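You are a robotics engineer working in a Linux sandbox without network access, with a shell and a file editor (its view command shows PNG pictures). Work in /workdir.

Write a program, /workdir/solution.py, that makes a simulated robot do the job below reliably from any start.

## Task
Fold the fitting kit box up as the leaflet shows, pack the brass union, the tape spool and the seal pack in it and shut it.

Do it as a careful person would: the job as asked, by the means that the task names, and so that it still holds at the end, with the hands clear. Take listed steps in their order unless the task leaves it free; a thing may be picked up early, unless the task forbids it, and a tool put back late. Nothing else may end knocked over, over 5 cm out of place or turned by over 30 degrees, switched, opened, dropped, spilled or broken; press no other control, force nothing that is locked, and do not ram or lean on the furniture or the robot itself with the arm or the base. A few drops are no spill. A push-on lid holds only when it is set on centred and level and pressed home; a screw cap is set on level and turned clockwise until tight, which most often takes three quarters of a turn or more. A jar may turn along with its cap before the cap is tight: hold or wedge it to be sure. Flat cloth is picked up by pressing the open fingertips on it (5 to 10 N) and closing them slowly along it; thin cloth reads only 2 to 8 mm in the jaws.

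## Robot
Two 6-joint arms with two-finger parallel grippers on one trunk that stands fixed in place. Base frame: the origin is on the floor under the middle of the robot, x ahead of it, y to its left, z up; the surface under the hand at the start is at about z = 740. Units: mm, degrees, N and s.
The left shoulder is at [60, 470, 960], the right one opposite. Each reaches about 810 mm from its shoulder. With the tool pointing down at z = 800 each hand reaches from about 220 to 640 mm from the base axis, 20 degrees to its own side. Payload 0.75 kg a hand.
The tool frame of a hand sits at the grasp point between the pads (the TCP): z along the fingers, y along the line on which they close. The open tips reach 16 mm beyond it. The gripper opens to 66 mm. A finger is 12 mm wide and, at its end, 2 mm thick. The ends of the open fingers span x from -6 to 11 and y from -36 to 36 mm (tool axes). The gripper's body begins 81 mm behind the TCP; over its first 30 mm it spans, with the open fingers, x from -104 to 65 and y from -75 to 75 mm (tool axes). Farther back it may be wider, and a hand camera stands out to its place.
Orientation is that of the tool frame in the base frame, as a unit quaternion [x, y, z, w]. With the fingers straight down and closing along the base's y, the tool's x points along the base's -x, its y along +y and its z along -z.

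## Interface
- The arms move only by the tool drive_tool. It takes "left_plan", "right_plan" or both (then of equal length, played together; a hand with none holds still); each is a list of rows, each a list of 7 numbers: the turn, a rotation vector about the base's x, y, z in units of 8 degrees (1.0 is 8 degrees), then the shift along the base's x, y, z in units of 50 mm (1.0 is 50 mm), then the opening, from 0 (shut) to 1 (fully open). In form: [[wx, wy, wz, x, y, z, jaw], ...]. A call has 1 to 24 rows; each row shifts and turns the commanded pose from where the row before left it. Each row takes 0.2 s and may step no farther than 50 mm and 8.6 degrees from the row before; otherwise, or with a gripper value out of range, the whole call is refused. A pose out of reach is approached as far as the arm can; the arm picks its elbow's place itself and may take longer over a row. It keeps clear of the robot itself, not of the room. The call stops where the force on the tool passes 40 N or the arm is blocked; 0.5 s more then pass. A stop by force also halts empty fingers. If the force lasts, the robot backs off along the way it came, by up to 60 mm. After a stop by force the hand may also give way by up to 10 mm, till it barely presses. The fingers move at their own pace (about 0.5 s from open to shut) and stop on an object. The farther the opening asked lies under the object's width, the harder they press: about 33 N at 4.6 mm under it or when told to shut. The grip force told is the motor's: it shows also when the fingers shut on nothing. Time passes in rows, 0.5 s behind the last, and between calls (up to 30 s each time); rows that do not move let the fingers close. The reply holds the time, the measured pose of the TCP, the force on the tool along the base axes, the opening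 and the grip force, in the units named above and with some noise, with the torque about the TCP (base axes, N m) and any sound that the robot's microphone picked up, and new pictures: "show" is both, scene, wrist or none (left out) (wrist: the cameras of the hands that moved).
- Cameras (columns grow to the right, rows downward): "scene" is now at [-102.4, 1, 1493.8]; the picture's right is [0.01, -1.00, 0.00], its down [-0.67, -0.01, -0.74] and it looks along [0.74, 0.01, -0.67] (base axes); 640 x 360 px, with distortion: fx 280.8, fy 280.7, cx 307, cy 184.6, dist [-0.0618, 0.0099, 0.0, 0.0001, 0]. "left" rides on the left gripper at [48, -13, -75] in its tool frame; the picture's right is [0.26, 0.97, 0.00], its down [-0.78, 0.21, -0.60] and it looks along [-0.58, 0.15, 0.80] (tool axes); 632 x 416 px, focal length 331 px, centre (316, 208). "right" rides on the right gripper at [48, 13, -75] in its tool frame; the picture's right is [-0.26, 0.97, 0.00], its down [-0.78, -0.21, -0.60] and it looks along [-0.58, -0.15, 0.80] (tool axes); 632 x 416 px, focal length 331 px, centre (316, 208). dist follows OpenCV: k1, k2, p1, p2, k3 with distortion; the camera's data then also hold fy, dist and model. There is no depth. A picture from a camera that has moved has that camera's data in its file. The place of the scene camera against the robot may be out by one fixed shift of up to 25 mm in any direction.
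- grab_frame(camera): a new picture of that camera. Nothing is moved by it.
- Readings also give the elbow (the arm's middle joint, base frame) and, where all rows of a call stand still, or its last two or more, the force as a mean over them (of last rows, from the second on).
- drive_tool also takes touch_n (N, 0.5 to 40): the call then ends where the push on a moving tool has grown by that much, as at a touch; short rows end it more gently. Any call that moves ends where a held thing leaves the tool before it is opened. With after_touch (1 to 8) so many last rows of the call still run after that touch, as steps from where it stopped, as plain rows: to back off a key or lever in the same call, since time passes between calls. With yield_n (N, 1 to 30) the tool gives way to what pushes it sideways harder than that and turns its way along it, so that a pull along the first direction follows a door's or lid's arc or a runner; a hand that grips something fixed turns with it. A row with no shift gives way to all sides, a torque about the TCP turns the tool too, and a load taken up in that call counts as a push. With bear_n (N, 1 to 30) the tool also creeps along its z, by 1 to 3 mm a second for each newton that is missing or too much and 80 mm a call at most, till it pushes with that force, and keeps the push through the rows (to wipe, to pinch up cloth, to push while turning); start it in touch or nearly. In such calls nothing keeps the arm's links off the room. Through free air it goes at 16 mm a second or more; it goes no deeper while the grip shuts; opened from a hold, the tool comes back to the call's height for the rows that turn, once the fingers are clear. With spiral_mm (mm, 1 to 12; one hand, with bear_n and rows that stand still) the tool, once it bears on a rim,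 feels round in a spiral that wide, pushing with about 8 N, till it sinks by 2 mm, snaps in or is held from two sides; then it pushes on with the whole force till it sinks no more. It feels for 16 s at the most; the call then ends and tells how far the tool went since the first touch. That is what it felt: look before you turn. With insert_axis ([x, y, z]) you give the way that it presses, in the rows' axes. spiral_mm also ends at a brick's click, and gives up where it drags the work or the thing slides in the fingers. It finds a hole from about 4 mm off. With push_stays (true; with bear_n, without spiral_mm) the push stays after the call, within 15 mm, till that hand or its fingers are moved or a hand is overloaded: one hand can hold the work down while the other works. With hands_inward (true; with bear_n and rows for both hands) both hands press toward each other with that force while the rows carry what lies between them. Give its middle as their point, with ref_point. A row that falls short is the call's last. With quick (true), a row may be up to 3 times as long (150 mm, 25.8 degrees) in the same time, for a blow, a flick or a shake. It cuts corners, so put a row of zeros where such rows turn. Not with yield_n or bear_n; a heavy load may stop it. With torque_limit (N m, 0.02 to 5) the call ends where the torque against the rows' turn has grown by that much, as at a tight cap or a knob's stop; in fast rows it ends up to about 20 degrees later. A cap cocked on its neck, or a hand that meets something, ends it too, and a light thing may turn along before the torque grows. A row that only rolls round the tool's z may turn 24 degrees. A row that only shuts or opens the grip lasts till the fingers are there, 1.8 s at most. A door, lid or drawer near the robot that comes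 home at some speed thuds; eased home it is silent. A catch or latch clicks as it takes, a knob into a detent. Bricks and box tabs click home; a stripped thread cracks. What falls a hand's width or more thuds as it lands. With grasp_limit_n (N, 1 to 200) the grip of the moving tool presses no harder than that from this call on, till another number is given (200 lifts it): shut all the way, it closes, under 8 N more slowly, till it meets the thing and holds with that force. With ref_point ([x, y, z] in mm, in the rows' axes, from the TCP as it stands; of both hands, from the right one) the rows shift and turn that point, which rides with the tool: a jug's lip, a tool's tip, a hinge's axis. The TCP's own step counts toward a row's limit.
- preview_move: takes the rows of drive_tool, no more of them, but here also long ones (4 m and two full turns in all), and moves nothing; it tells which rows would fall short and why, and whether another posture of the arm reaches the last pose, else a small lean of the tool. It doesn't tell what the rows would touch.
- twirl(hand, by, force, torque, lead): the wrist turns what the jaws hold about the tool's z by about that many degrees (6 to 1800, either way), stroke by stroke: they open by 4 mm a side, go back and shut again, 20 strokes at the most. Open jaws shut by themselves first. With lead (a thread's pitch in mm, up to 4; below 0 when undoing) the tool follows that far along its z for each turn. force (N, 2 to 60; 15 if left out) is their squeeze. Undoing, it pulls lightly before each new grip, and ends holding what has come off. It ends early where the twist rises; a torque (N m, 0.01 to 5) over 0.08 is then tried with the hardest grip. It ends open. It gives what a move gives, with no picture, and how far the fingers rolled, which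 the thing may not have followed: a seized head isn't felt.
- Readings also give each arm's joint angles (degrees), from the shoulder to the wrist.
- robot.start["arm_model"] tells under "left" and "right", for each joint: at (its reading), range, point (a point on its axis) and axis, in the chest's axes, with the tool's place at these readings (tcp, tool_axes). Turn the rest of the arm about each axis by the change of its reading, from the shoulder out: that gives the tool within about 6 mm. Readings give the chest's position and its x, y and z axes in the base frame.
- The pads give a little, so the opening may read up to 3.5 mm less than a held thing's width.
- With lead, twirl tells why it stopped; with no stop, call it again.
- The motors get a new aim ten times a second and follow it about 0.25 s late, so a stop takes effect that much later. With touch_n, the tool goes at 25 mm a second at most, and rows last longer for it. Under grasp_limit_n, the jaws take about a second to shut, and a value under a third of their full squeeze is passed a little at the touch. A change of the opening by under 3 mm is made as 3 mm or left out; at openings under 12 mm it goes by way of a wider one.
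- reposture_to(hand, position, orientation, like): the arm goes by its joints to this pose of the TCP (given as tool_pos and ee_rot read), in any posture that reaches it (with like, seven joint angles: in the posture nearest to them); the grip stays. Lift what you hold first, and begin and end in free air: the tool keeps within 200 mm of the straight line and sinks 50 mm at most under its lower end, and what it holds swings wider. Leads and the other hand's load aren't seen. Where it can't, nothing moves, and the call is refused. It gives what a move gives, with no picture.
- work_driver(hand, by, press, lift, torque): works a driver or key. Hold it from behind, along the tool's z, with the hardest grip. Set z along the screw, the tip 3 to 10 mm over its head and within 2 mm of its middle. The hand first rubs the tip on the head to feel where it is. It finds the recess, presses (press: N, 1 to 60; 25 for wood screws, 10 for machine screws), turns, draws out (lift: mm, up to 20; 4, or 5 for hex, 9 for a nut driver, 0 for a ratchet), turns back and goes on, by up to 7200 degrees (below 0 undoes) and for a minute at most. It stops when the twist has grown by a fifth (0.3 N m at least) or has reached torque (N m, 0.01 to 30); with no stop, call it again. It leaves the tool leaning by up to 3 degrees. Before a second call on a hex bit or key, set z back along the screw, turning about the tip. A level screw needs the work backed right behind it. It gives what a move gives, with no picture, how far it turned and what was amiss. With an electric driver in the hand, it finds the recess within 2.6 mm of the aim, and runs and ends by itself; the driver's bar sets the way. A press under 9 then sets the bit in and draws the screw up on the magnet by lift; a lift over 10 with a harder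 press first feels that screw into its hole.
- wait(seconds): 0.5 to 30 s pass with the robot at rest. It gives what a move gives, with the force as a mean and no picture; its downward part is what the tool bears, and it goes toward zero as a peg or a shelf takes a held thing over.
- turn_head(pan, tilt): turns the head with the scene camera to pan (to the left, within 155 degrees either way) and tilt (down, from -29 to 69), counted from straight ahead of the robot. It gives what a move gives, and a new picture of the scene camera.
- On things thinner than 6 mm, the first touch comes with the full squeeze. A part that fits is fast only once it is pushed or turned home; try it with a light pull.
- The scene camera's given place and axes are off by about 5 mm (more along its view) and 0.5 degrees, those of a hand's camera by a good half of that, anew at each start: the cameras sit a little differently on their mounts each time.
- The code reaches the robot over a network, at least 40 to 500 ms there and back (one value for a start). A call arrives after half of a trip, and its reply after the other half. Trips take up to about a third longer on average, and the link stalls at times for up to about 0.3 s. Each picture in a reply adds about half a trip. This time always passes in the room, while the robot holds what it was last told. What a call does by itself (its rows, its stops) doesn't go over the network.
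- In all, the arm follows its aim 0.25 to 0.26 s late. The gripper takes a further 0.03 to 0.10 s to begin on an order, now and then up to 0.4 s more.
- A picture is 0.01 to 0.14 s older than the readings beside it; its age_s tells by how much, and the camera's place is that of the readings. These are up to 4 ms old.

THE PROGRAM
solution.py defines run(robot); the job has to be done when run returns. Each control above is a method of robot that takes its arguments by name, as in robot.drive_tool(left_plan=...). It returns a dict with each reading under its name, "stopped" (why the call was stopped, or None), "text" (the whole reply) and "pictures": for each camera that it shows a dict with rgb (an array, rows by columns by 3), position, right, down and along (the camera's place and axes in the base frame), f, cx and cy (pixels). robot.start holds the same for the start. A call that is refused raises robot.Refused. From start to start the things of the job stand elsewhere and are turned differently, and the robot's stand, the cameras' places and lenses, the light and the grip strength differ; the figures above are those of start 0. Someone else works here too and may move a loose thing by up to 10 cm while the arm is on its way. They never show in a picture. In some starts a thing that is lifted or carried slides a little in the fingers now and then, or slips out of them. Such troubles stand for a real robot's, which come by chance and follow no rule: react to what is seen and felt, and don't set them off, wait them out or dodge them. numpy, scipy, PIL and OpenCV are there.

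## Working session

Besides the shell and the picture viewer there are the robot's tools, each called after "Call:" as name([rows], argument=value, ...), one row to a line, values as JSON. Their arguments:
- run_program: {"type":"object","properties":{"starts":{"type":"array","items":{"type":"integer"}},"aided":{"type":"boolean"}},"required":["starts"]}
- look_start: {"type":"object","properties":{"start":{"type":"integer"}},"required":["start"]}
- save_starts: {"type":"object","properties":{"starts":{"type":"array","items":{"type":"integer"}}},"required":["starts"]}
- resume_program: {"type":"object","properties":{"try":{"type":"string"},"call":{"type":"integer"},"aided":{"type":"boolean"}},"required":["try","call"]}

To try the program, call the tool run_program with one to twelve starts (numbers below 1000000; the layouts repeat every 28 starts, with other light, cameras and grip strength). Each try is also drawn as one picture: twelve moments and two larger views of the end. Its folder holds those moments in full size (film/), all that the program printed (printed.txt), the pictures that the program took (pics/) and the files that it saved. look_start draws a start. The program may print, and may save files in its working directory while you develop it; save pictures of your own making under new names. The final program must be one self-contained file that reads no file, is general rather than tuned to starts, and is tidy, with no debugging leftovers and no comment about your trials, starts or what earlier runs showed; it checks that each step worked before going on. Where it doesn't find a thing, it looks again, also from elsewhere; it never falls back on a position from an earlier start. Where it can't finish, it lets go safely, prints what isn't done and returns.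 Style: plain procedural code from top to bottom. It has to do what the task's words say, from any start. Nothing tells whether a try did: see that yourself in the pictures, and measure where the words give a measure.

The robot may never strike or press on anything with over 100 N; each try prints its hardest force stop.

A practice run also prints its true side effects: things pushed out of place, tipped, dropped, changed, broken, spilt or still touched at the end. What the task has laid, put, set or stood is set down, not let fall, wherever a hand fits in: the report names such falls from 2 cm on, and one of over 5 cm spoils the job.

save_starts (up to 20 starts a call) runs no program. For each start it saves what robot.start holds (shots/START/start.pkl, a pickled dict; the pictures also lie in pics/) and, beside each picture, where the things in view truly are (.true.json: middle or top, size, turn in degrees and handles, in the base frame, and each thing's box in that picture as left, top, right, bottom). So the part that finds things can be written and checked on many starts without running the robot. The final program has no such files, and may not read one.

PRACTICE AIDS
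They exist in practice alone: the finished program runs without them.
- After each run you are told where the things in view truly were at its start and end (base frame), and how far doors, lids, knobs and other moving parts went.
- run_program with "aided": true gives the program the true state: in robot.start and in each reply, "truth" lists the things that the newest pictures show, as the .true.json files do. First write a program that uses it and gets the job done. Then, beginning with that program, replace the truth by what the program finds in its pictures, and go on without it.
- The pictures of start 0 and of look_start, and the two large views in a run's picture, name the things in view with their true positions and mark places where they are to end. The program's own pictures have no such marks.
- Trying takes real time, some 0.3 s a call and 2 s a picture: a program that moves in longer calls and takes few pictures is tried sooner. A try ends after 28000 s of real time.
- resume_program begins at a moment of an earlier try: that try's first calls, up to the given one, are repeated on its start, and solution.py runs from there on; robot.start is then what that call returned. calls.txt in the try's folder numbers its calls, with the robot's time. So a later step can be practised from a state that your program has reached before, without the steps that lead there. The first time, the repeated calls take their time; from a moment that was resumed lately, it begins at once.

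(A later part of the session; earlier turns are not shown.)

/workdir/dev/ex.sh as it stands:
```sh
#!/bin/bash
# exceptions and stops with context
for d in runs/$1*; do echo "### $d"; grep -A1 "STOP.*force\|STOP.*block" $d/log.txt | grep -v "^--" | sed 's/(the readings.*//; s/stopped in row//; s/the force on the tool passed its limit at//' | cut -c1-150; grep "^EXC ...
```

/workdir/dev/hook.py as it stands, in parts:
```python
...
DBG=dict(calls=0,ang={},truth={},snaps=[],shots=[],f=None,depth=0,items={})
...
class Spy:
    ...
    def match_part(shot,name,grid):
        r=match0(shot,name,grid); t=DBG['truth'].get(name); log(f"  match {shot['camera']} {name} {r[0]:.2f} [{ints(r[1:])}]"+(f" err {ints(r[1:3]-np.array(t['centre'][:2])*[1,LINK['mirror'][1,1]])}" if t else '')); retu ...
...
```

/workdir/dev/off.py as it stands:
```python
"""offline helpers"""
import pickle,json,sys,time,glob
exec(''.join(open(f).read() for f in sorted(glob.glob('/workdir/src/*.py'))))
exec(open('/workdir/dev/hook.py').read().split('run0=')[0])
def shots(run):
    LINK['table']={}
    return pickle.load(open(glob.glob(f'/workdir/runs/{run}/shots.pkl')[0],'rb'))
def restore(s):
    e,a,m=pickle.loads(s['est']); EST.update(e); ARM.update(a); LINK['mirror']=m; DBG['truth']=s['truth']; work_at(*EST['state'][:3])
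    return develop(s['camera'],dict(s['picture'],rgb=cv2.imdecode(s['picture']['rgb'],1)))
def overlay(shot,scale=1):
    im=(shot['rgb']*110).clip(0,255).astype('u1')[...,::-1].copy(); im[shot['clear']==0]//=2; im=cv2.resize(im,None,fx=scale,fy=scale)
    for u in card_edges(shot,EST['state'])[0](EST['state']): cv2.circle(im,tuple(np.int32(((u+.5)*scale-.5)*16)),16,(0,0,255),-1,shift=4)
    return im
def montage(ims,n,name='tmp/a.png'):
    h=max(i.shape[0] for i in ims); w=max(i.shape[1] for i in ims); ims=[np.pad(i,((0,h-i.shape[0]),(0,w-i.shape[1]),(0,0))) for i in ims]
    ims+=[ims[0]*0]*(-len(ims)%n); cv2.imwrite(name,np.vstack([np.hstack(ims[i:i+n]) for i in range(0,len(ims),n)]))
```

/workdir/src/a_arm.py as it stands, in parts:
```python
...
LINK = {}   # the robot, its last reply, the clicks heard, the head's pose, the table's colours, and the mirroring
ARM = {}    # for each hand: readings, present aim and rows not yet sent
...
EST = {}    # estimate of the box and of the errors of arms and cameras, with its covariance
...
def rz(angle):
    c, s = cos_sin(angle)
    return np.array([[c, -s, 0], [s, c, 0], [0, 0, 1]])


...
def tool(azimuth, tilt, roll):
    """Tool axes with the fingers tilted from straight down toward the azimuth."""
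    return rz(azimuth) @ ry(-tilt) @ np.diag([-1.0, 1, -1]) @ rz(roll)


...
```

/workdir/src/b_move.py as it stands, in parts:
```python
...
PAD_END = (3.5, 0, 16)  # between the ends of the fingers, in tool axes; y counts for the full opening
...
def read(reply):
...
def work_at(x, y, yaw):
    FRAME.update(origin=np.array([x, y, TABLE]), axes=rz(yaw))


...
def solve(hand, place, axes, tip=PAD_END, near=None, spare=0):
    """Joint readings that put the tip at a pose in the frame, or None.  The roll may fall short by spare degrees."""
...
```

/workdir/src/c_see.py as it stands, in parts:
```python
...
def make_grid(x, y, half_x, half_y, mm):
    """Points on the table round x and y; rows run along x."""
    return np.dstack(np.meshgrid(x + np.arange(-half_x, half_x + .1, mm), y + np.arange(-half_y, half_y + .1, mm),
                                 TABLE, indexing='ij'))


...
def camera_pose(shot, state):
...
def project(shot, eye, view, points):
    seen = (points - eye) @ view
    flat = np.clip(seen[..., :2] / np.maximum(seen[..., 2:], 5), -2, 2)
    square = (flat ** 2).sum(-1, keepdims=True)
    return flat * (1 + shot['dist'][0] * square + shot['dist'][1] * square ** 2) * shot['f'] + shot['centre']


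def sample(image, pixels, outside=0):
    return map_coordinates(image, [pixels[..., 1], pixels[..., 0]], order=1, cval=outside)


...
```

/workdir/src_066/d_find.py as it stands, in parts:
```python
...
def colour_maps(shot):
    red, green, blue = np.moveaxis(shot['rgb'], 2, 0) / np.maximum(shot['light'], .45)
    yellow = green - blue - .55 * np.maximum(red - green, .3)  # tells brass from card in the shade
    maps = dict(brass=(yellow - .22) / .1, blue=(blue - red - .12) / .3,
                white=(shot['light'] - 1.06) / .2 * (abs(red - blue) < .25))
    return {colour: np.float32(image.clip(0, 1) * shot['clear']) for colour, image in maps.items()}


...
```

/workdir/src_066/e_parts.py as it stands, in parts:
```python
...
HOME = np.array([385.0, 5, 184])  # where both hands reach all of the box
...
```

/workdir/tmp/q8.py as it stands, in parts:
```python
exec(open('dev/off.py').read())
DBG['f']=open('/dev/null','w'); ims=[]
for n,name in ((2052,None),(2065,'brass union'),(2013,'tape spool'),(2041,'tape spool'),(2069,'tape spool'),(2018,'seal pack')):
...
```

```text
truly, at the start (base frame, mm): fitting kit box middle [478.0, 57.0, 741.0], turned -178.0 degrees; brass union middle [471.0, 266.0, 752.0], turned -139.0 degrees; fitting kit box inside top [478.0, 56.0, 743.0], turned -178.0 degrees; tape spool middle [542.0, 311.0, 749.0], turned 1.0 degrees; seal pack middle [643.0, -386.0, 751.0], turned -108.0 degrees; fitting kit box right lid wing middle [390.0, -159.0, 741.0], turned to 0.0 degrees (shut 90.0, open 0.0); fitting kit box right front ear middle [367.0, 161.0, 741.0], turned to -0.0 degrees (shut 90.0, open 0.0); fitting kit box right back ear middle [375.0, -54.0, 741.0], turned to 0.0 degrees (shut 90.0, open 0.0); fitting kit box right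 side middle [371.0, 53.0, 741.0], turned to -0.0 degrees (shut 90.0, open 0.0); fitting kit box lid middle [486.0, -152.0, 741.0], turned to 0.0 degrees (shut 90.0, open 0.0); fitting kit box back wall middle [482.0, -50.0, 741.0], turned to -0.0 degrees (shut 90.0, open 0.0); fitting kit box wall top middle [473.0, 193.0, 741.0], turned to -0.0 degrees (shut 90.0, open 0.0); fitting kit box front wall middle [474.0, 165.0, 741.0], turned to -0.0 degrees (shut 90.0, open 0.0); fitting kit box inner wall middle [472.0, 222.0, 741.0], turned to -0.0 degrees (shut 90.0, open 0.0); fitting kit box lid flap middle [490.0, -249.0, 741.0], turned to 0.0 degrees (shut 90.0, open 0.0); fitting kit box left lid wing middle [583.0, -151.0, 741.0], turned to 0.0 degrees (shut 90.0, open 0.0)
truly, at the end (base frame, mm): fitting kit box middle [387.0, 5.0, 741.0], turned -179.0 degrees; brass union middle [353.0, 38.0, 755.0], turned 142.0 degrees; fitting kit box inside top [387.0, 4.0, 743.0], turned -179.0 degrees; tape spool middle [417.0, 35.0, 752.0], turned -71.0 degrees; seal pack middle [357.0, -34.0, 754.0], turned -90.0 degrees; fitting kit box wall top middle [386.0, 84.0, 793.0], turned to 88.7 degrees (shut 90.0, open 0.0); fitting kit box front wall middle [386.0, 87.0, 767.0], turned to 89.4 degrees (shut 90.0, open 0.0); fitting kit box inner wall middle [386.0, 80.0, 767.0], turned to 90.5 degrees (shut 90.0, open 0.0); fitting kit box back wall middle [388.0, -77.0, 767.0], turned to 87.7 degrees (shut 90.0, open 0.0); fitting kit box lid middle [387.0, -2.0, 789.0], turned to 94.6 degrees (shut 90.0, open 0.0); fitting kit box right side middle [305.0, 4.0, 767.0], turned to 89.7 degrees (shut 90.0, open 0.0); fitting kit box left side middle [469.0, 6.0,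 767.0], turned to 89.7 degrees (shut 90.0, open 0.0)
truly, parts that move: fitting kit box right lid wing turns from 90 (shut) to 0 (open) degrees: 0 at the start, 0 to 159.1 on the way, 94 at the end; fitting kit box right front ear turns from 90 (shut) to 0 (open) degrees: -0 at the start, -42.8 to 153.5 on the way, 89.6 at the end; fitting kit box right back ear turns from 90 (shut) to 0 (open) degrees: 0 at the start, -42.8 to 155.4 on the way, 89.7 at the end; fitting kit box right side turns from 90 (shut) to 0 (open) degrees: -0 at the start, -0 to 150.4 on the way, 89.7 at the end; fitting kit box lid turns from 90 (shut) to 0 (open) degrees: 0 at the start, -1.5 to 94.6 on the way, 94.6 at the end; fitting kit box back wall turns from 90 (shut) to 0 (open) degrees: -0 at the start, -2.6 to 90.5 on the way, 87.7 at the end; fitting kit box wall top turns from 90 (shut) to 0 (open) degrees: -0 at the start, -0 to 96.3 on the way, 88.7 at the end; fitting kit box front wall turns from 90 (shut) to 0 (open) degrees: -0 at the start, -0.1 to 90.4 on the way, 89.4 at the end
The box is folded, packed and shut.

start 2037: the program ran to its end; ended at 784 s after 349 calls; force stops 0; side effects: none; picture: runs/072_start2037/film.png
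truly, at the start (base frame, mm): fitting kit box middle [444.0, 56.0, 741.0], turned 157.0 degrees; brass union middle [635.0, 219.0, 752.0], turned -76.0 degrees; fitting kit box inside top [443.0, 54.0, 743.0], turned 157.0 degrees; tape spool middle [350.0, 292.0, 749.0], turned 131.0 degrees; seal pack middle [510.0, -378.0, 751.0], turned 88.0 degrees; fitting kit box lid middle [361.0, -136.0, 741.0], turned to 0.0 degrees (shut 90.0, open 0.0); fitting kit box right lid wing middle [271.0, -101.0, 741.0], turned to 0.0 degrees (shut 90.0, open 0.0); fitting kit box right side middle [345.0, 98.0, 741.0], turned to -0.0 degrees (shut 90.0, open 0.0); fitting kit box lid flap middle [322.0, -226.0, 741.0], turned to 0.0 degrees (shut 90.0, open 0.0); fitting kit box right front ear middle [388.0, 197.0, 741.0], turned to -0.0 degrees (shut 90.0, open 0.0); fitting kit box back wall middle [401.0, -43.0, 741.0], turned to -0.0 degrees (shut 90.0, open 0.0); fitting kit box left lid wing middle [448.0, -178.0, 741.0], turned to 0.0 degrees (shut 90.0, open 0.0); fitting kit box right back ear middle [303.0, 0.0, 741.0], turned to 0.0 degrees (shut 90.0, open 0.0); fitting kit box front wall middle [486.0, 154.0, 741.0], turned to -0.0 degrees (shut 90.0, open 0.0); fitting kit box left back ear middle [500.0, -85.0, 741.0], turned to 0.0 degrees (shut 90.0, open 0.0); fitting kit box wall top middle [498.0, 181.0, 741.0], turned to -0.0 degrees (shut 90.0, open 0.0)
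truly, at the end (base frame, mm): fitting kit box middle [392.0, 13.0, 741.0], turned -178.0 degrees; brass union middle [358.0, 40.0, 755.0], turned -143.0 degrees; fitting kit box inside top [392.0, 11.0, 743.0], turned -178.0 degrees; tape spool middle [420.0, 43.0, 752.0], turned 55.0 degrees; seal pack middle [365.0, -27.0, 754.0], turned 91.0 degrees; fitting kit box wall top middle [389.0, 91.0, 793.0], turned to 89.4 degrees (shut 90.0, open 0.0); fitting kit box front wall middle [389.0, 94.0, 767.0], turned to 89.4 degrees (shut 90.0, open 0.0); fitting kit box inner wall middle [389.0, 87.0, 767.0], turned to 89.8 degrees (shut 90.0, open 0.0); fitting kit box back wall middle [395.0, -70.0, 767.0], turned to 87.7 degrees (shut 90.0, open 0.0); fitting kit box lid middle [392.0, 6.0, 789.0], turned to 94.6 degrees (shut 90.0, open 0.0); fitting kit box right side middle [310.0, 9.0, 767.0], turned to 89.7 degrees (shut 90.0, open 0.0); fitting kit box left side middle [474.0, 16.0, 767.0], turned to 89.7 degrees (shut 90.0, open 0.0); box leaflet middle [766.0, -86.0, 873.0], turned -101.0 degrees
truly, parts that move: fitting kit box lid turns from 90 (shut) to 0 (open) degrees: 0 at the start, -2.4 to 94.6 on the way, 94.6 at the end; fitting kit box right lid wing turns from 90 (shut) to 0 (open) degrees: 0 at the start, 0 to 159.2 on the way, 93.7 at the end; fitting kit box right side turns from 90 (shut) to 0 (open) degrees: -0 at the start, -0 to 151.3 on the way, 89.7 at the end; fitting kit box lid flap turns from 90 (shut) to 0 (open) degrees: 0 at the start, -14.6 to 128.6 on the way, 85.1 at the end; fitting kit box right front ear turns from 90 (shut) to 0 (open) degrees: -0 at the start, -46.1 to 154 on the way, 89.6 at the end; fitting kit box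 back wall turns from 90 (shut) to 0 (open) degrees: -0 at the start, -2.6 to 90.5 on the way, 87.7 at the end; fitting kit box left lid wing turns from 90 (shut) to 0 (open) degrees: 0 at the start, 0 to 155.5 on the way, 92.2 at the end; fitting kit box right back ear turns from 90 (shut) to 0 (open) degrees: 0 at the start, -46 to 154.2 on the way, 89.5 at the end
The box is folded, packed and shut.

start 1008: the program ran to its end; ended at 780 s after 331 calls; force stops 0; side effects: none; picture: runs/072_start1008/film.png
truly, at the start (base frame, mm): fitting kit box middle [427.0, 121.0, 741.0], turned -162.0 degrees; brass union middle [558.0, 373.0, 752.0], turned -15.0 degrees; fitting kit box inside top [428.0, 120.0, 743.0], turned -162.0 degrees; tape spool middle [355.0, 453.0, 749.0], turned 117.0 degrees; seal pack middle [548.0, -279.0, 751.0], turned -93.0 degrees; fitting kit box inner wall middle [377.0, 278.0, 741.0], turned to -0.0 degrees (shut 90.0, open 0.0); fitting kit box wall top middle [386.0, 251.0, 741.0], turned to -0.0 degrees (shut 90.0, open 0.0); fitting kit box right back ear middle [358.0, -13.0, 741.0], turned to 0.0 degrees (shut 90.0, open 0.0); fitting kit box right side middle [325.0, 89.0, 741.0], turned to -0.0 degrees (shut 90.0, open 0.0); fitting kit box front wall middle [395.0, 223.0, 741.0], turned to -0.0 degrees (shut 90.0, open 0.0); fitting kit box right front ear middle [293.0, 191.0, 741.0], turned to -0.0 degrees (shut 90.0, open 0.0); fitting kit box right lid wing middle [400.0, -111.0, 741.0], turned to 0.0 degrees (shut 90.0, open 0.0); fitting kit box left front ear middle [497.0, 256.0, 741.0], turned to -0.0 degrees (shut 90.0, open 0.0); fitting kit box back wall middle [460.0, 19.0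, 741.0], turned to -0.0 degrees (shut 90.0, open 0.0); fitting kit box lid middle [491.0, -78.0, 741.0], turned to 0.0 degrees (shut 90.0, open 0.0); fitting kit box left side middle [529.0, 154.0, 741.0], turned to -0.0 degrees (shut 90.0, open 0.0)
truly, at the end (base frame, mm): fitting kit box middle [384.0, 13.0, 741.0], turned -178.0 degrees; brass union middle [353.0, 46.0, 755.0], turned -93.0 degrees; fitting kit box inside top [384.0, 11.0, 743.0], turned -178.0 degrees; tape spool middle [414.0, 48.0, 752.0], turned 31.0 degrees; seal pack middle [355.0, -23.0, 754.0], turned -89.0 degrees; fitting kit box wall top middle [381.0, 91.0, 793.0], turned to 87.8 degrees (shut 90.0, open 0.0); fitting kit box front wall middle [381.0, 95.0, 767.0], turned to 89.4 degrees (shut 90.0, open 0.0); fitting kit box inner wall middle [381.0, 87.0, 768.0], turned to 91.4 degrees (shut 90.0, open 0.0); fitting kit box back wall middle [386.0, -70.0, 767.0], turned to 87.7 degrees (shut 90.0, open 0.0); fitting kit box lid middle [384.0, 6.0, 790.0], turned to 94.5 degrees (shut 90.0, open 0.0); fitting kit box right side middle [302.0, 10.0, 767.0], turned to 90.1 degrees (shut 90.0, open 0.0); fitting kit box left side middle [465.0, 15.0, 767.0], turned to 89.7 degrees (shut 90.0, open 0.0)
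truly, parts that move: fitting kit box inner wall turns from 90 (shut) to 0 (open) degrees: -0 at the start, -0 to 109.8 on the way, 91.4 at the end; fitting kit box wall top turns from 90 (shut) to 0 (open) degrees: -0 at the start, -0 to 92.9 on the way, 87.8 at the end; fitting kit box right back ear turns from 90 (shut) to 0 (open) degrees: 0 at the start, -50.6 to 153.3 on the way, 89.5 at the end; fitting kit box right side turns from 90 (shut) to 0 (open) degrees: -0 at the start, -0 to 152.5 on the way, 90.1 at the end; fitting kit box front wall turns from 90 (shut) to 0 (open) degrees: -0 at the start, -0.1 to 90.5 on the way, 89.4 at the end; fitting kit box right front ear turns from 90 (shut) to 0 (open) degrees: -0 at the start, -50.6 to 153.7 on the way, 89.6 at the end; fitting kit box right lid wing turns from 90 (shut) to 0 (open) degrees: 0 at the start, 0 to 158.4 on the way, 93.7 at the end; fitting kit box left front ear turns from 90 (shut) to 0 (open) degrees: -0 at the start, -64.4 to 152.4 on the way, 89.6 at the end
The box is folded, packed and shut.

start 2048: the program ran to its end; ended at 787 s after 354 calls; force stops 0; side effects: none; picture: runs/072_start2048/film.png
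truly, at the start (base frame, mm): fitting kit box middle [398.0, 68.0, 741.0], turned -176.0 degrees; brass union middle [304.0, 326.0, 752.0], turned -125.0 degrees; fitting kit box inside top [398.0, 66.0, 743.0], turned -176.0 degrees; tape spool middle [521.0, 303.0, 749.0], turned -133.0 degrees; seal pack middle [315.0, -339.0, 751.0], turned 154.0 degrees; fitting kit box right back ear middle [299.0, -46.0, 741.0], turned to 0.0 degrees (shut 90.0, open 0.0); fitting kit box back wall middle [406.0, -39.0, 741.0], turned to -0.0 degrees (shut 90.0, open 0.0); fitting kit box right lid wing middle [316.0, -151.0, 741.0], turned to 0.0 degrees (shut 90.0, open 0.0); fitting kit box lid middle [413.0, -141.0, 741.0], turned to 0.0 degrees (shut 90.0, open 0.0); fitting kit box inner wall middle [387.0, 232.0, 741.0], turned to -0.0 degrees (shut 90.0, open 0.0); fitting kit box right side middle [291.0, 60.0, 741.0], turned to -0.0 degrees (shut 90.0, open 0.0); fitting kit box wall top middle [389.0, 204.0, 741.0], turned to -0.0 degrees (shut 90.0, open 0.0); fitting kit box front wall middle [391.0, 175.0, 741.0], turned to -0.0 degrees (shut 90.0, open 0.0); fitting kit box left back ear middle [512.0, -31.0, 741.0], turned to 0.0 degrees (shut 90.0, open 0.0); fitting kit box left front ear middle [498.0, 183.0, 741.0], turned to -0.0 degrees (shut 90.0, open 0.0); fitting kit box left lid wing middle [509.0, -137.0, 741.0], turned to 0.0 degrees (shut 90.0, open 0.0)
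truly, at the end (base frame, mm): fitting kit box middle [387.0, 16.0, 741.0], turned -178.0 degrees; brass union middle [354.0, 48.0, 755.0], turned 177.0 degrees; fitting kit box inside top [387.0, 14.0, 743.0], turned -178.0 degrees; tape spool middle [417.0, 45.0, 752.0], turned 157.0 degrees; seal pack middle [358.0, -19.0, 754.0], turned -89.0 degrees; fitting kit box wall top middle [384.0, 95.0, 793.0], turned to 88.7 degrees (shut 90.0, open 0.0); fitting kit box front wall middle [384.0, 98.0, 767.0], turned to 89.4 degrees (shut 90.0, open 0.0); fitting kit box inner wall middle [384.0, 91.0, 767.0], turned to 90.5 degrees (shut 90.0, open 0.0); fitting kit box back wall middle [390.0, -67.0, 767.0], turned to 87.6 degrees (shut 90.0, open 0.0); fitting kit box lid middle [387.0, 9.0, 790.0], turned to 94.4 degrees (shut 90.0, open 0.0); fitting kit box right side middle [305.0, 13.0, 767.0], turned to 89.7 degrees (shut 90.0, open 0.0); fitting kit box right lid wing middle [311.0, 9.0, 770.0], turned to 92.2 degrees (shut 90.0, open 0.0); fitting kit box left side middle [469.0, 19.0, 767.0], turned to 89.7 degrees (shut 90.0, open 0.0); box leaflet middle [754.0, -130.0, 873.0], turned -100.0 degrees
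truly, parts that move: fitting kit box right back ear turns from 90 (shut) to 0 (open) degrees: 0 at the start, -44.8 to 154.3 on the way, 89.5 at the end; fitting kit box back wall turns from 90 (shut) to 0 (open) degrees: -0 at the start, -2.8 to 90.5 on the way, 87.6 at the end; fitting kit box right lid wing turns from 90 (shut) to 0 (open) degrees: 0 at the start, 0 to 157.7 on the way, 92.2 at the end; fitting kit box lid turns from 90 (shut) to 0 (open) degrees: 0 at the start, -2.6 to 94.4 on the way, 94.4 at the end; fitting kit box inner wall turns from 90 (shut) to 0 (open) degrees: -0 at the start, -1.3 to 110.6 on the way, 90.5 at the end; fitting kit box right side turns from 90 (shut) to 0 (open) degrees: -0 at the start, -0 to 151 on the way, 89.7 at the end; fitting kit box wall top turns from 90 (shut) to 0 (open) degrees: -0 at the start, -0 to 96.9 on the way, 88.7 at the end; fitting kit box front wall turns from 90 (shut) to 0 (open) degrees: -0 at the start, -0.1 to 90.5 on the way, 89.4 at the end
The box is folded, packed and shut.

start 2008: the program ran to its end; ended at 808 s after 365 calls; force stops 0; side effects: none; picture: runs/072_start2008/film.png
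truly, at the start (base frame, mm): fitting kit box middle [478.0, 57.0, 741.0], turned -178.0 degrees; brass union middle [471.0, 266.0, 752.0], turned -139.0 degrees; fitting kit box inside top [478.0, 56.0, 743.0], turned -178.0 degrees; tape spool middle [542.0, 311.0, 749.0], turned 1.0 degrees; seal pack middle [643.0, -386.0, 751.0], turned -108.0 degrees; fitting kit box right back ear middle [375.0, -54.0, 741.0], turned to 0.0 degrees (shut 90.0, open 0.0); fitting kit box right lid wing middle [390.0, -159.0, 741.0], turned to 0.0 degrees (shut 90.0, open 0.0); fitting kit box inner wall middle [472.0, 222.0, 741.0], turned to -0.0 degrees (shut 90.0, open 0.0); fitting kit box lid middle [486.0, -152.0, 741.0], turned to 0.0 degrees (shut 90.0, open 0.0); fitting kit box back wall middle [482.0, -50.0, 741.0], turned to -0.0 degrees (shut 90.0, open 0.0); fitting kit box wall top middle [473.0, 193.0, 741.0], turned to -0.0 degrees (shut 90.0, open 0.0); fitting kit box right side middle [371.0, 53.0, 741.0], turned to -0.0 degrees (shut 90.0, open 0.0); fitting kit box front wall middle [474.0, 164.0, 741.0], turned to -0.0 degrees (shut 90.0, open 0.0); fitting kit box lid flap middle [490.0, -249.0, 741.0], turned to 0.0 degrees (shut 90.0, open 0.0); fitting kit box left front ear middle [581.0, 169.0, 741.0], turned to -0.0 degrees (shut 90.0, open 0.0); fitting kit box right front ear middle [367.0, 161.0, 741.0], turned to -0.0 degrees (shut 90.0, open 0.0)
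truly, at the end (base frame, mm): fitting kit box middle [393.0, 14.0, 741.0], turned -177.0 degrees; brass union middle [361.0, 42.0, 755.0], turned 171.0 degrees; fitting kit box inside top [393.0, 12.0, 743.0], turned -177.0 degrees; tape spool middle [423.0, 45.0, 752.0], turned -68.0 degrees; seal pack middle [365.0, -27.0, 754.0], turned -88.0 degrees; fitting kit box wall top middle [388.0, 93.0, 793.0], turned to 89.6 degrees (shut 90.0, open 0.0); fitting kit box front wall middle [388.0, 96.0, 767.0], turned to 89.4 degrees (shut 90.0, open 0.0); fitting kit box inner wall middle [388.0, 89.0, 767.0], turned to 89.6 degrees (shut 90.0, open 0.0); fitting kit box lid flap middle [389.0, 84.0, 766.0], turned to 85.2 degrees (shut 90.0, open 0.0); fitting kit box back wall middle [398.0, -68.0, 767.0], turned to 87.7 degrees (shut 90.0, open 0.0); fitting kit box lid middle [393.0, 7.0, 790.0], turned to 94.5 degrees (shut 90.0, open 0.0); fitting kit box right side middle [311.0, 9.0, 767.0], turned to 89.7 degrees (shut 90.0, open 0.0); fitting kit box left side middle [474.0, 19.0, 767.0], turned to 89.7 degrees (shut 90.0, open 0.0)
truly, parts that move: fitting kit box right back ear turns from 90 (shut) to 0 (open) degrees: 0 at the start, -34.1 to 153.8 on the way, 89.5 at the end; fitting kit box right lid wing turns from 90 (shut) to 0 (open) degrees: 0 at the start, 0 to 165.6 on the way, 89.5 at the end; fitting kit box inner wall turns from 90 (shut) to 0 (open) degrees: -0 at the start, -0 to 106.7 on the way, 89.6 at the end; fitting kit box lid turns from 90 (shut) to 0 (open) degrees: 0 at the start, -1.3 to 94.5 on the way, 94.5 at the end; fitting kit box back wall turns from 90 (shut) to 0 (open) degrees: -0 at the start, -2.6 to 90.5 on the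 way, 87.7 at the end; fitting kit box wall top turns from 90 (shut) to 0 (open) degrees: -0 at the start, -0.1 to 96.9 on the way, 89.6 at the end; fitting kit box right side turns from 90 (shut) to 0 (open) degrees: -0 at the start, -0 to 148.3 on the way, 89.7 at the end; fitting kit box front wall turns from 90 (shut) to 0 (open) degrees: -0 at the start, -0.1 to 90.5 on the way, 89.4 at the end
The box is folded, packed and shut.

start 1007: the program ran to its end; ended at 821 s after 338 calls; force stops 0; side effects: none; picture: runs/072_start1007/film.png
truly, at the start (base frame, mm): fitting kit box middle [436.0, 106.0, 741.0], turned -165.0 degrees; brass union middle [448.0, 377.0, 752.0], turned -83.0 degrees; fitting kit box inside top [437.0, 104.0, 743.0], turned -165.0 degrees; tape spool middle [586.0, 318.0, 749.0], turned 7.0 degrees; seal pack middle [526.0, -326.0, 751.0], turned 179.0 degrees; fitting kit box right back ear middle [361.0, -25.0, 741.0], turned to 0.0 degrees (shut 90.0, open 0.0); fitting kit box inner wall middle [394.0, 265.0, 741.0], turned to -0.0 degrees (shut 90.0, open 0.0); fitting kit box wall top middle [401.0, 238.0, 741.0], turned to -0.0 degrees (shut 90.0, open 0.0); fitting kit box front wall middle [409.0, 210.0, 741.0], turned to -0.0 degrees (shut 90.0, open 0.0); fitting kit box right side middle [333.0, 79.0, 741.0], turned to -0.0 degrees (shut 90.0, open 0.0); fitting kit box right front ear middle [305.0, 182.0, 741.0], turned to -0.0 degrees (shut 90.0, open 0.0); fitting kit box right lid wing middle [398.0, -124.0, 741.0], turned to 0.0 degrees (shut 90.0, open 0.0); fitting kit box left front ear middle [512.0, 238.0, 741.0], turned to -0.0 degrees (shut 90.0, open 0.0); fitting kit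 box back wall middle [464.0, 2.0, 741.0], turned to -0.0 degrees (shut 90.0, open 0.0); fitting kit box lid middle [490.0, -96.0, 741.0], turned to 0.0 degrees (shut 90.0, open 0.0); fitting kit box left side middle [540.0, 134.0, 741.0], turned to -0.0 degrees (shut 90.0, open 0.0)
truly, at the end (base frame, mm): fitting kit box middle [388.0, 9.0, 741.0], turned -179.0 degrees; brass union middle [356.0, 38.0, 755.0], turned -162.0 degrees; fitting kit box inside top [388.0, 7.0, 743.0], turned -179.0 degrees; tape spool middle [418.0, 38.0, 752.0], turned -70.0 degrees; seal pack middle [360.0, -27.0, 754.0], turned -90.0 degrees; fitting kit box wall top middle [386.0, 87.0, 793.0], turned to 88.0 degrees (shut 90.0, open 0.0); fitting kit box front wall middle [386.0, 91.0, 767.0], turned to 89.4 degrees (shut 90.0, open 0.0); fitting kit box inner wall middle [387.0, 83.0, 768.0], turned to 91.1 degrees (shut 90.0, open 0.0); fitting kit box back wall middle [390.0, -74.0, 767.0], turned to 87.7 degrees (shut 90.0, open 0.0); fitting kit box lid middle [388.0, 2.0, 790.0], turned to 94.0 degrees (shut 90.0, open 0.0); fitting kit box right side middle [306.0, 7.0, 767.0], turned to 89.7 degrees (shut 90.0, open 0.0); fitting kit box left side middle [470.0, 10.0, 767.0], turned to 89.7 degrees (shut 90.0, open 0.0)
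truly, parts that move: fitting kit box right back ear turns from 90 (shut) to 0 (open) degrees: 0 at the start, -51.9 to 153.5 on the way, 89.6 at the end; fitting kit box inner wall turns from 90 (shut) to 0 (open) degrees: -0 at the start, -1.6 to 109.9 on the way, 91.1 at the end; fitting kit box wall top turns from 90 (shut) to 0 (open) degrees: -0 at the start, -0 to 93.6 on the way, 88 at the end; fitting kit box front wall turns from 90 (shut) to 0 (open) degrees: -0 at the start, -0.1 to 90.5 on the way, 89.4 at the end; fitting kit box right side turns from 90 (shut) to 0 (open) degrees: -0 at the start, -0 to 152.9 on the way, 89.7 at the end; fitting kit box right front ear turns from 90 (shut) to 0 (open) degrees: -0 at the start, -51.9 to 153.8 on the way, 89.6 at the end; fitting kit box right lid wing turns from 90 (shut) to 0 (open) degrees: 0 at the start, 0 to 157.8 on the way, 93.8 at the end; fitting kit box left front ear turns from 90 (shut) to 0 (open) degrees: -0 at the start, -29.9 to 154 on the way, 89.6 at the end
The box is folded, packed and shut.
```

```bash
cd /workdir; dev/ex.sh 072 | grep -v "^###" | sort | uniq -c; awk "/== pack\('tape/{p=1} p" runs/072_start2052/log.txt | cut -c1-130 | head -60 | grep -v let_go
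```

```text
      3 EXC fold_ear RuntimeError('the right hand cannot reach its work')
      1 EXC pack RuntimeError('the seal pack has moved')
      1 EXC pack RuntimeError('the seal pack is not firmly in the hand')
      1 EXC pack RuntimeError('the tape spool has moved')
      5 EXC pack RuntimeError('the tape spool is not firmly in the hand')
== pack('tape spool', {'brass union': array([ 30, -28])}) call 307
#308 fit scene 0.98 at 386 5 182 err [-1.1 2.2 0.1] flap57/62 e--96/90 e-+97/90
match scene tape spool 0.61 [445 459 0] err -3 -3
match scene brass union 0.92 [355 33 0] err -1 2
match scene seal pack 0.83 [520 -387 126] err 1 3
#311 805s pick:859 l[443 459 72] e[-2 0 -3] g66
match left tape spool 0.79 [448 465 0] err 0 3
#313 808s pick:867 l[447 465 38] e[-1 0 -2] g66
match left tape spool 0.66 [449 464 0] err 1 2
#315 810s pick:872 l[447 466 3] e[-2 0 -3] g66
#316 813s pick:874 l[446 466 2] e[-2 1 -4] g50
#318 815s pick:877 l[444 466 20] e[-4 0 -3] g50 tape [446 464 767 1]
#320 fit scene 0.97 at 386 5 182 err [-1.1 2.2 0.2] flap57/62 e--96/90 e-+97/90
#322 823s pack:1459 l[-31 -27 77] e[1 1 0] g50 box[-1 2 -0] tape [417 30 822 1]
#323 fit scene 0.91 at 386 5 182 err [-0.9 1.8 0.2] flap57/62 e--96/90 e-+97/90
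#324 827s put_down:887 l[-31 -28 7] e[2 0 2] g50 box[-1 2 -0] tape [417 32 752 1]
#325 829s put_down:893 l[-30 -30 4] e[3 -1 -1] g59 box[-3 2 -0] s-=89
#327 836s park:355 l[69 -498 263] e[0 -1 3] g66 box[-2 1 -0]
-> False
== pack('tape spool', {'brass union': array([ 30, -28]), 'tape spool': array([-32, -28])}) call 327
#328 fit scene 0.98 at 389 6 182 err [ 0. 1.5 -0.3] flap57/62 e--96/90 e-+97/90
match scene tape spool 0.42 [514 -393 0] err 95 -426
match scene brass union 0.92 [358 33 0] err 1 2
match scene seal pack 0.83 [520 -387 126] err 1 3
#331 842s pick:859 r[513 -395 74] e[-1 -2 -1] g66
match right tape spool 0.41 [519 -381 0] err 100 -414
#333 845s pick:867 r[519 -385 40] e[0 -4 0] g66
match right tape spool 0.41 [518 -379 0] err 99 -412
#335 847s pick:872 r[521 -381 20] e[2 -4 16] g66 Fr27
#336 860s pick:874 r[529 -375 21] e[10 2 16] g0 seal [536 -385 751 0]
#338 862s pick:877 r[521 -377 23] e[2 1 -0] g0 seal [531 -386 751 0]
EXC pack RuntimeError('the tape spool is not firmly in the hand')
#342 871s park:355 l[299 501 257] e[-1 1 -3] g66 r[302 -500 261] e[2 0 1] g66
#343 fit scene 0.98 at 389 6 182 err [ 0.4 1.5 -0.4] flap57/62 e--96/90 e-+97/90
== pack('tape spool', {'brass union': array([ 30, -28]), 'tape spool': array([-32, -28])}) call 343
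#344 fit scene 0.98 at 389 6 182 err [ 0.3 1.6 -0.4] flap57/62 e--96/90 e-+97/90
match scene tape spool 0.42 [538 -390 0] err 119 -423
match scene brass union 0.92 [358 33 0] err 1 2
match scene seal pack 0.83 [529 -384 99] err -2 2
#347 879s pick:859 r[538 -391 77] e[0 -1 2] g66
match right tape spool 0.42 [536 -394 0] err 117 -427
#349 881s pick:867 r[535 -393 38] e[-1 1 -2] g66
match right tape spool 0.41 [533 -379 0] err 114 -412
EXC pack RuntimeError('the tape spool has moved')
#355 892s park:355 l[300 501 260] e[0 1 0] g66 r[301 -501 261] e[1 -1 1] g66
#356 fit scene 0.98 at 389 6 182 err [ 0.5 1.5 -0.4] flap57/62 e--96/90 e-+97/90
== pack('tape spool', {'brass union': array([ 30, -28]), 'tape spool': array([-32, -28])}) call 356
#357 fit scene 0.98 at 389 6 182 err [ 0.4 1.5 -0.4] flap57/62 e--96/90 e-+97/90
match scene tape spool 0.43 [538 -387 0] err 119 -420
match scene brass union 0.92 [358 33 0] err 1 2
match scene seal pack 0.83 [529 -384 99] err -2 2
#360 900s pick:859 r[536 -389 74] e[-2 -2 -1] g66
match right tape spool 0.42 [533 -378 0] err 114 -411
```

```bash
cd /workdir && grep -l "cannot reach" runs/072_*/log.txt; for f in $(grep -l "cannot reach" runs/072_*/log.txt); do echo $f; grep -B12 -A3 "cannot reach" $f | cut -c1-170 | grep -v let_go | head -34; done; cat > tmp/q9.py <<'E'
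exec(open('dev/off.py').read())
DBG['f']=open('/dev/null','w'); ims=[]
for run,call in (('072_start2052',329),('072_start2037',None),('072_start1008',None)):
    S=shots(run); restore(S[0])
    s=[s for s in S if s['camera']=='scene' and (s['call']==call if call else s['truth'].get('tape spool',{}).get('centre',[0,999])[1]<90 and s['truth'].get('seal pack',{}).get('centre',[0,999])[1]>-90 and s['truth']['seal pack']['centre'][2]<760)][0]
    shot=restore(s); raw=cv2.imdecode(s['picture']['rgb'],1)[...,::-1]; m=colour_maps(shot)
    u=project(shot,*camera_pose(shot,EST['state']),np.r_[EST['state'][:2],750]).astype(int)
    cut=lambda im:cv2.resize(im[u[1]-45:u[1]+35,u[0]-45:u[0]+45],None,fx=5,fy=5,interpolation=cv2.INTER_NEAREST)
    ims+=[cut(raw),cut((np.dstack([m['blue'],m['white'],m['brass']])*255).astype('u1'))]
    t=np.array(s['truth']['tape spool']['centre'],float); print(run,LINK['table']['scene'],match_part(shot,'tape spool',make_grid(*t[:2],15,15,3) if 0 else make_grid(*t[:2],60,60,3)))
    for r in (0,10,18,25):
        print(r,[sample(shot['rgb'][...,c],project(shot,*camera_pose(shot,EST['state']),t+[0,0,9]+r*np.array([[np.cos(a),np.sin(a),0] for a in np.arange(0,6.28,.3)]))).mean().round(2) for c in range(3)])
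montage(ims,2)
E
python3 tmp/q9.py
```

```text
runs/072_start2008/log.txt
runs/072_start2008/log.txt
#127 301s withdraw:342 l[0 -110 120] e[0 0 0] g0 r[42 81 118] e[-1 3 -2] g23 box[-10 2 1] e++=89 s+=88
#128 303s withdraw:347 l[-16 -269 160] e[0 -1 0] g66 r[53 287 160] e[-1 -1 -0] g66 box[-10 2 1]
#129 fit scene 1.00 at 391 13 188 err [-6.8 1.9 -0.2] s+95/88 s-84/88
-> True
== fold_ear(('ear', -1, 1),) call 129
== drag_blank(array([385., 5., 184.]),) call 129
-> None
#130 306s hover:963 l[1 -110 112] e[1 0 -1] g0 r[-82 118 97] e[0 1 1] g66 box[-6 3 0]
#132 fit scene 0.98 at 390 13 188 err [-7. 2. -0.1] s+95/88 s-84/88
#132 fit right 0.97 at 390 12 188 err [-7.1 1.8 -0.2] s+95/88 s-84/88
#133 310s fold_ear:1112 l[1 -112 3] e[1 -2 -0] g0 r[-83 117 33] e[-1 0 2] g66 Fl25 box[-7 4 -0]
#134 312s fold_ear:1114 r[-82 118 32] e[-1 1 1] g2 Fl26 box[-7 4 -0] e-+=0 s-=90
EXC fold_ear RuntimeError('the right hand cannot reach its work')
#138 321s park:355 l[24 -496 261] e[2 0 1] g66 r[159 496 261] e[-1 1 1] g66 box[-7 5 -1]
#139 fit scene 1.00 at 391 10 187 err [-6.8 2.3 0.5] s+95/88 s-84/88 e-+-2/-6
== fold_ear(('ear', -1, 1),) call 139
== drag_blank(array([385., 5., 184.]),) call 139
-> None
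#140 326s hover:963 l[-1 -108 113] e[-1 2 0] g0 r[-81 115 96] e[1 -2 0] g66 box[-6 3 0]
#142 fit scene 0.97 at 391 10 188 err [-7.1 2.1 0.1] s+95/88 s-84/88 e-+-2/-6
#142 fit right 1.00 at 391 10 188 err [-7.2 1.7 0. ] s+95/88 s-84/88 e-+-3/-6
#143 330s fold_ear:1112 l[-1 -111 3] e[-1 -1 -0] g0 r[-81 115 32] e[0 -2 1] g66 box[-7 3 -0]
#144 331s fold_ear:1114 r[-80 116 30] e[1 -1 -1] g2 box[-7 3 -0] e-+=1 s-=91
EXC fold_ear RuntimeError('the right hand cannot reach its work')
#148 341s park:355 l[26 -498 260] e[0 -1 -0] g66 r[155 492 261] e[-1 -1 1] g66 box[-7 4 -1]
#149 fit scene 1.00 at 391 9 187 err [-6.9 2.2 0.2] s+96/88 s-83/88 e-+-0/-4
== fold_ear(('ear', -1, 1),) call 149
== drag_blank(array([385., 5., 184.]),) call 149
-> None
#150 345s hover:963 l[1 -109 112] e[1 1 -1] g0 r[-81 116 97] e[0 -1 1] g66 box[-7 3 -0]
#152 fit scene 0.98 at 391 9 187 err [-7.2 2.1 0.3] s+96/88 s-83/88 e-+-0/-4
#152 fit right 1.00 at 391 9 187 err [-7.1 1.9 0.2] s+96/88 s-83/88 e-+-0/-4
#153 349s fold_ear:1112 l[0 -112 3] e[0 -2 -0] g0 r[-81 117 31] e[1 0 0] g66 Fl23 box[-7 3 -0]
#154 351s fold_ear:1114 r[-80 117 30] e[1 0 -1] g2 Fl22 box[-7 3 -0] e-+=1 s-=91
072_start2052 [171.7 176.2 176.8] (0.39113183948458796, np.float64(419.0), np.float64(33.0), 0)
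0 [np.float32(0.56), np.float32(0.55), np.float32(0.59)]
10 [np.float32(0.92), np.float32(0.93), np.float32(0.98)]
18 [np.float32(1.42), np.float32(1.41), np.float32(1.4)]
25 [np.float32(1.27), np.float32(1.24), np.float32(1.18)]
072_start2037 [160.3 161.6 165.2] (0.5340799533269581, np.float64(416.0), np.float64(34.0), 0)
0 [np.float32(0.39), np.float32(0.47), np.float32(0.58)]
10 [np.float32(1.06), np.float32(1.08), np.float32(1.11)]
18 [np.float32(1.5), np.float32(1.49), np.float32(1.46)]
25 [np.float32(1.4), np.float32(1.33), np.float32(1.24)]
072_start1008 [89.5 94.1 95.9] (0.6405273234667643, np.float64(417.0), np.float64(41.0), 0)
0 [np.float32(0.6), np.float32(0.59), np.float32(0.57)]
10 [np.float32(0.93), np.float32(1.0), np.float32(1.09)]
18 [np.float32(1.86), np.float32(1.92), np.float32(1.99)]
25 [np.float32(1.37), np.float32(1.37), np.float32(1.37)]
```

View /workdir/tmp/a.png

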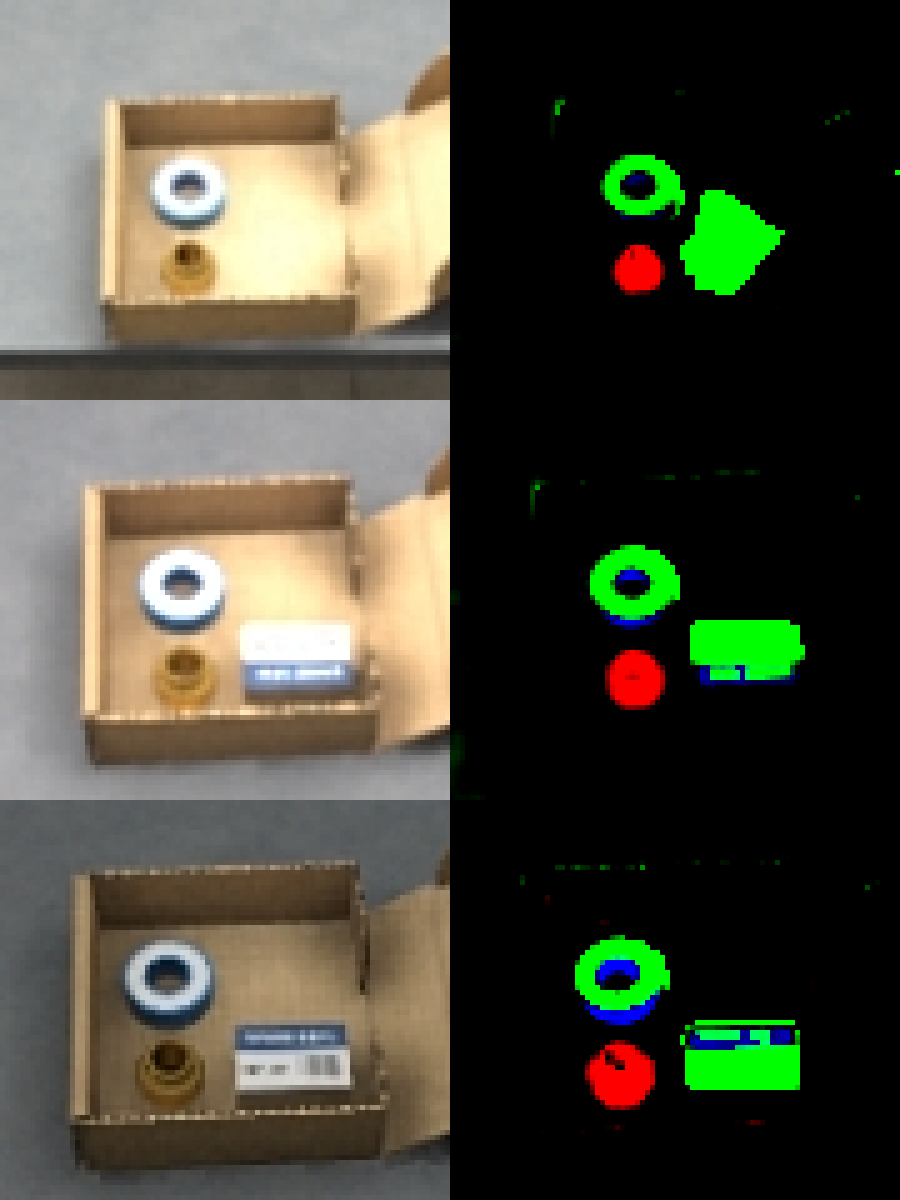

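```bash
cd /workdir && cat > tmp/q10.py <<'E'
exec(open('dev/off.py').read())
DBG['f']=open('/dev/null','w')
def probe(name):
    _,m,e=name; hand='left' if e<0 else 'right'; hinge=np.array([81.5*m,78.1*e,0]); ARM[hand]['tip']=np.array(PAD_END,float)
    grip=lambda bend,roll:(hinge + rz(m * e * bend) @ [0, 39 * e, 31], rz(m * e * bend) @ tool(90 * e, 0, roll))
    out=[]
    for roll in (0,180):
        s=''
        for b in (-25,-10,0,20,45,70,90,110,130,154):
            q=solve(hand,*grip(b,roll)); s+=' '+('--' if q is None else f'{q[5]:.0f}')
        out.append(s)
    return out
S=shots('072_start2008'); restore(S[0]); s=[s for s in S if s['call']==129 or s['call']==128][-1]; restore(s)
print(EST['state'][:3],EST['state'][17:41])
for pose in ((391,13,188),(391,13,184),(385,5,184),(385,5,188)):
    work_at(*pose); print(pose)
    for name in (('ear',-1,1),('ear',-1,-1)): print('  ',name,probe(name))
work_at(*HOME)
for name in (('ear',1,1),('ear',1,-1)): print('  ',name,probe(name))
E
python3 tmp/q10.py; grep -A14 "== fold_ear(('ear', -1, 1),) call 159" runs/072_start2008/log.txt | cut -c1-170
```

```text
[387.4  11.8 187.1] [-0.1 -0.1 -0.   0.6  1.9  3.1 -0.3 -0.2  0.   2.   1.6 -0.8  0.1  1.5 -0.   0.1  0.1  0.  -0.4 -2.4  0.3  0.2  0.2 -0. ]
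(391, 13, 188)
   ('ear', -1, 1) [' 99 114 124 145 172 -161 -140 -119 -98 --', ' -81 -66 -55 -34 -8 19 40 61 81 --']
   ('ear', -1, -1) [' 108 124 135 156 -- -150 -129 -108 -88 -64', ' -71 -55 -45 -24 3 30 51 71 91 115']
(391, 13, 184)
   ('ear', -1, 1) [' 102 118 128 149 -- -157 -136 -115 -94 --', ' -77 -62 -51 -30 -4 23 44 65 85 109']
   ('ear', -1, -1) [' 104 120 130 152 -- -154 -133 -112 -92 -68', ' -75 -59 -49 -28 -1 25 46 67 87 111']
(385, 5, 184)
   ('ear', -1, 1) [' 102 118 128 149 -- -157 -136 -115 -94 -71', ' -77 -62 -51 -30 -4 23 44 65 85 109']
   ('ear', -1, -1) [' 105 121 131 153 -- -153 -132 -111 -91 -67', ' -74 -58 -48 -27 -0 26 47 68 88 112']
(385, 5, 188)
   ('ear', -1, 1) [' 98 114 124 145 172 -161 -140 -119 -98 -75', ' -81 -66 -55 -34 -8 19 40 61 81 105']
   ('ear', -1, -1) [' 110 125 136 157 -- -149 -128 -107 -87 -63', ' -70 -54 -44 -23 4 31 52 72 92 116']
   ('ear', 1, 1) [' 169 152 141 120 94 70 51 32 13 -9', ' -11 -27 -38 -59 -85 -109 -129 -148 -166 171']
   ('ear', 1, -1) [' -- 158 147 126 100 75 55 36 18 -4', ' -5 -22 -32 -54 -79 -105 -124 -143 -162 --']
== fold_ear(('ear', -1, 1),) call 159
== drag_blank(array([385., 5., 184.]),) call 159
-> None
#160 365s hover:963 l[-1 -110 112] e[-1 0 -1] g0 r[-84 116 95] e[2 -1 -1] g66 box[-6 2 0]
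#162 fit scene 0.98 at 390 8 187 err [-7.1 1.6 0.1] s+96/88 s-83/88 e-+-1/-4
#162 fit right 0.82 at 390 8 187 err [-7.4 1.5 0. ] s+96/88 s-84/88
#163 369s fold_ear:1112 l[0 -111 3] e[0 -1 0] g0 r[-85 115 31] e[0 -2 -0] g66 box[-8 3 -0]
#164 371s fold_ear:1114 r[-85 116 27] e[1 -1 -4] g2 box[-7 4 -0] e-+=-6 s-=91
#165 376s fold_ear:1118 r[-65 49 30] e[0 6 -1] g2 Fr24 box[-7 4 -1]t1 e-+=150 s-=86
#166 waited box[-7 3 -1]t1
#168 391s withdraw:342 l[-2 -110 121] e[-2 0 1] g0 r[-42 78 116] e[1 0 -4] g23 e-+=90 s-=88
#169 393s withdraw:347 l[-13 -273 160] e[-1 0 -0] g66 r[53 283 159] e[-1 0 -1] g66
#170 fit scene 0.92 at 383 9 187 err [-7. 2. -0.2] s+96/88 s-84/88 e-+95/90
-> True
== fold_front() call 170
```

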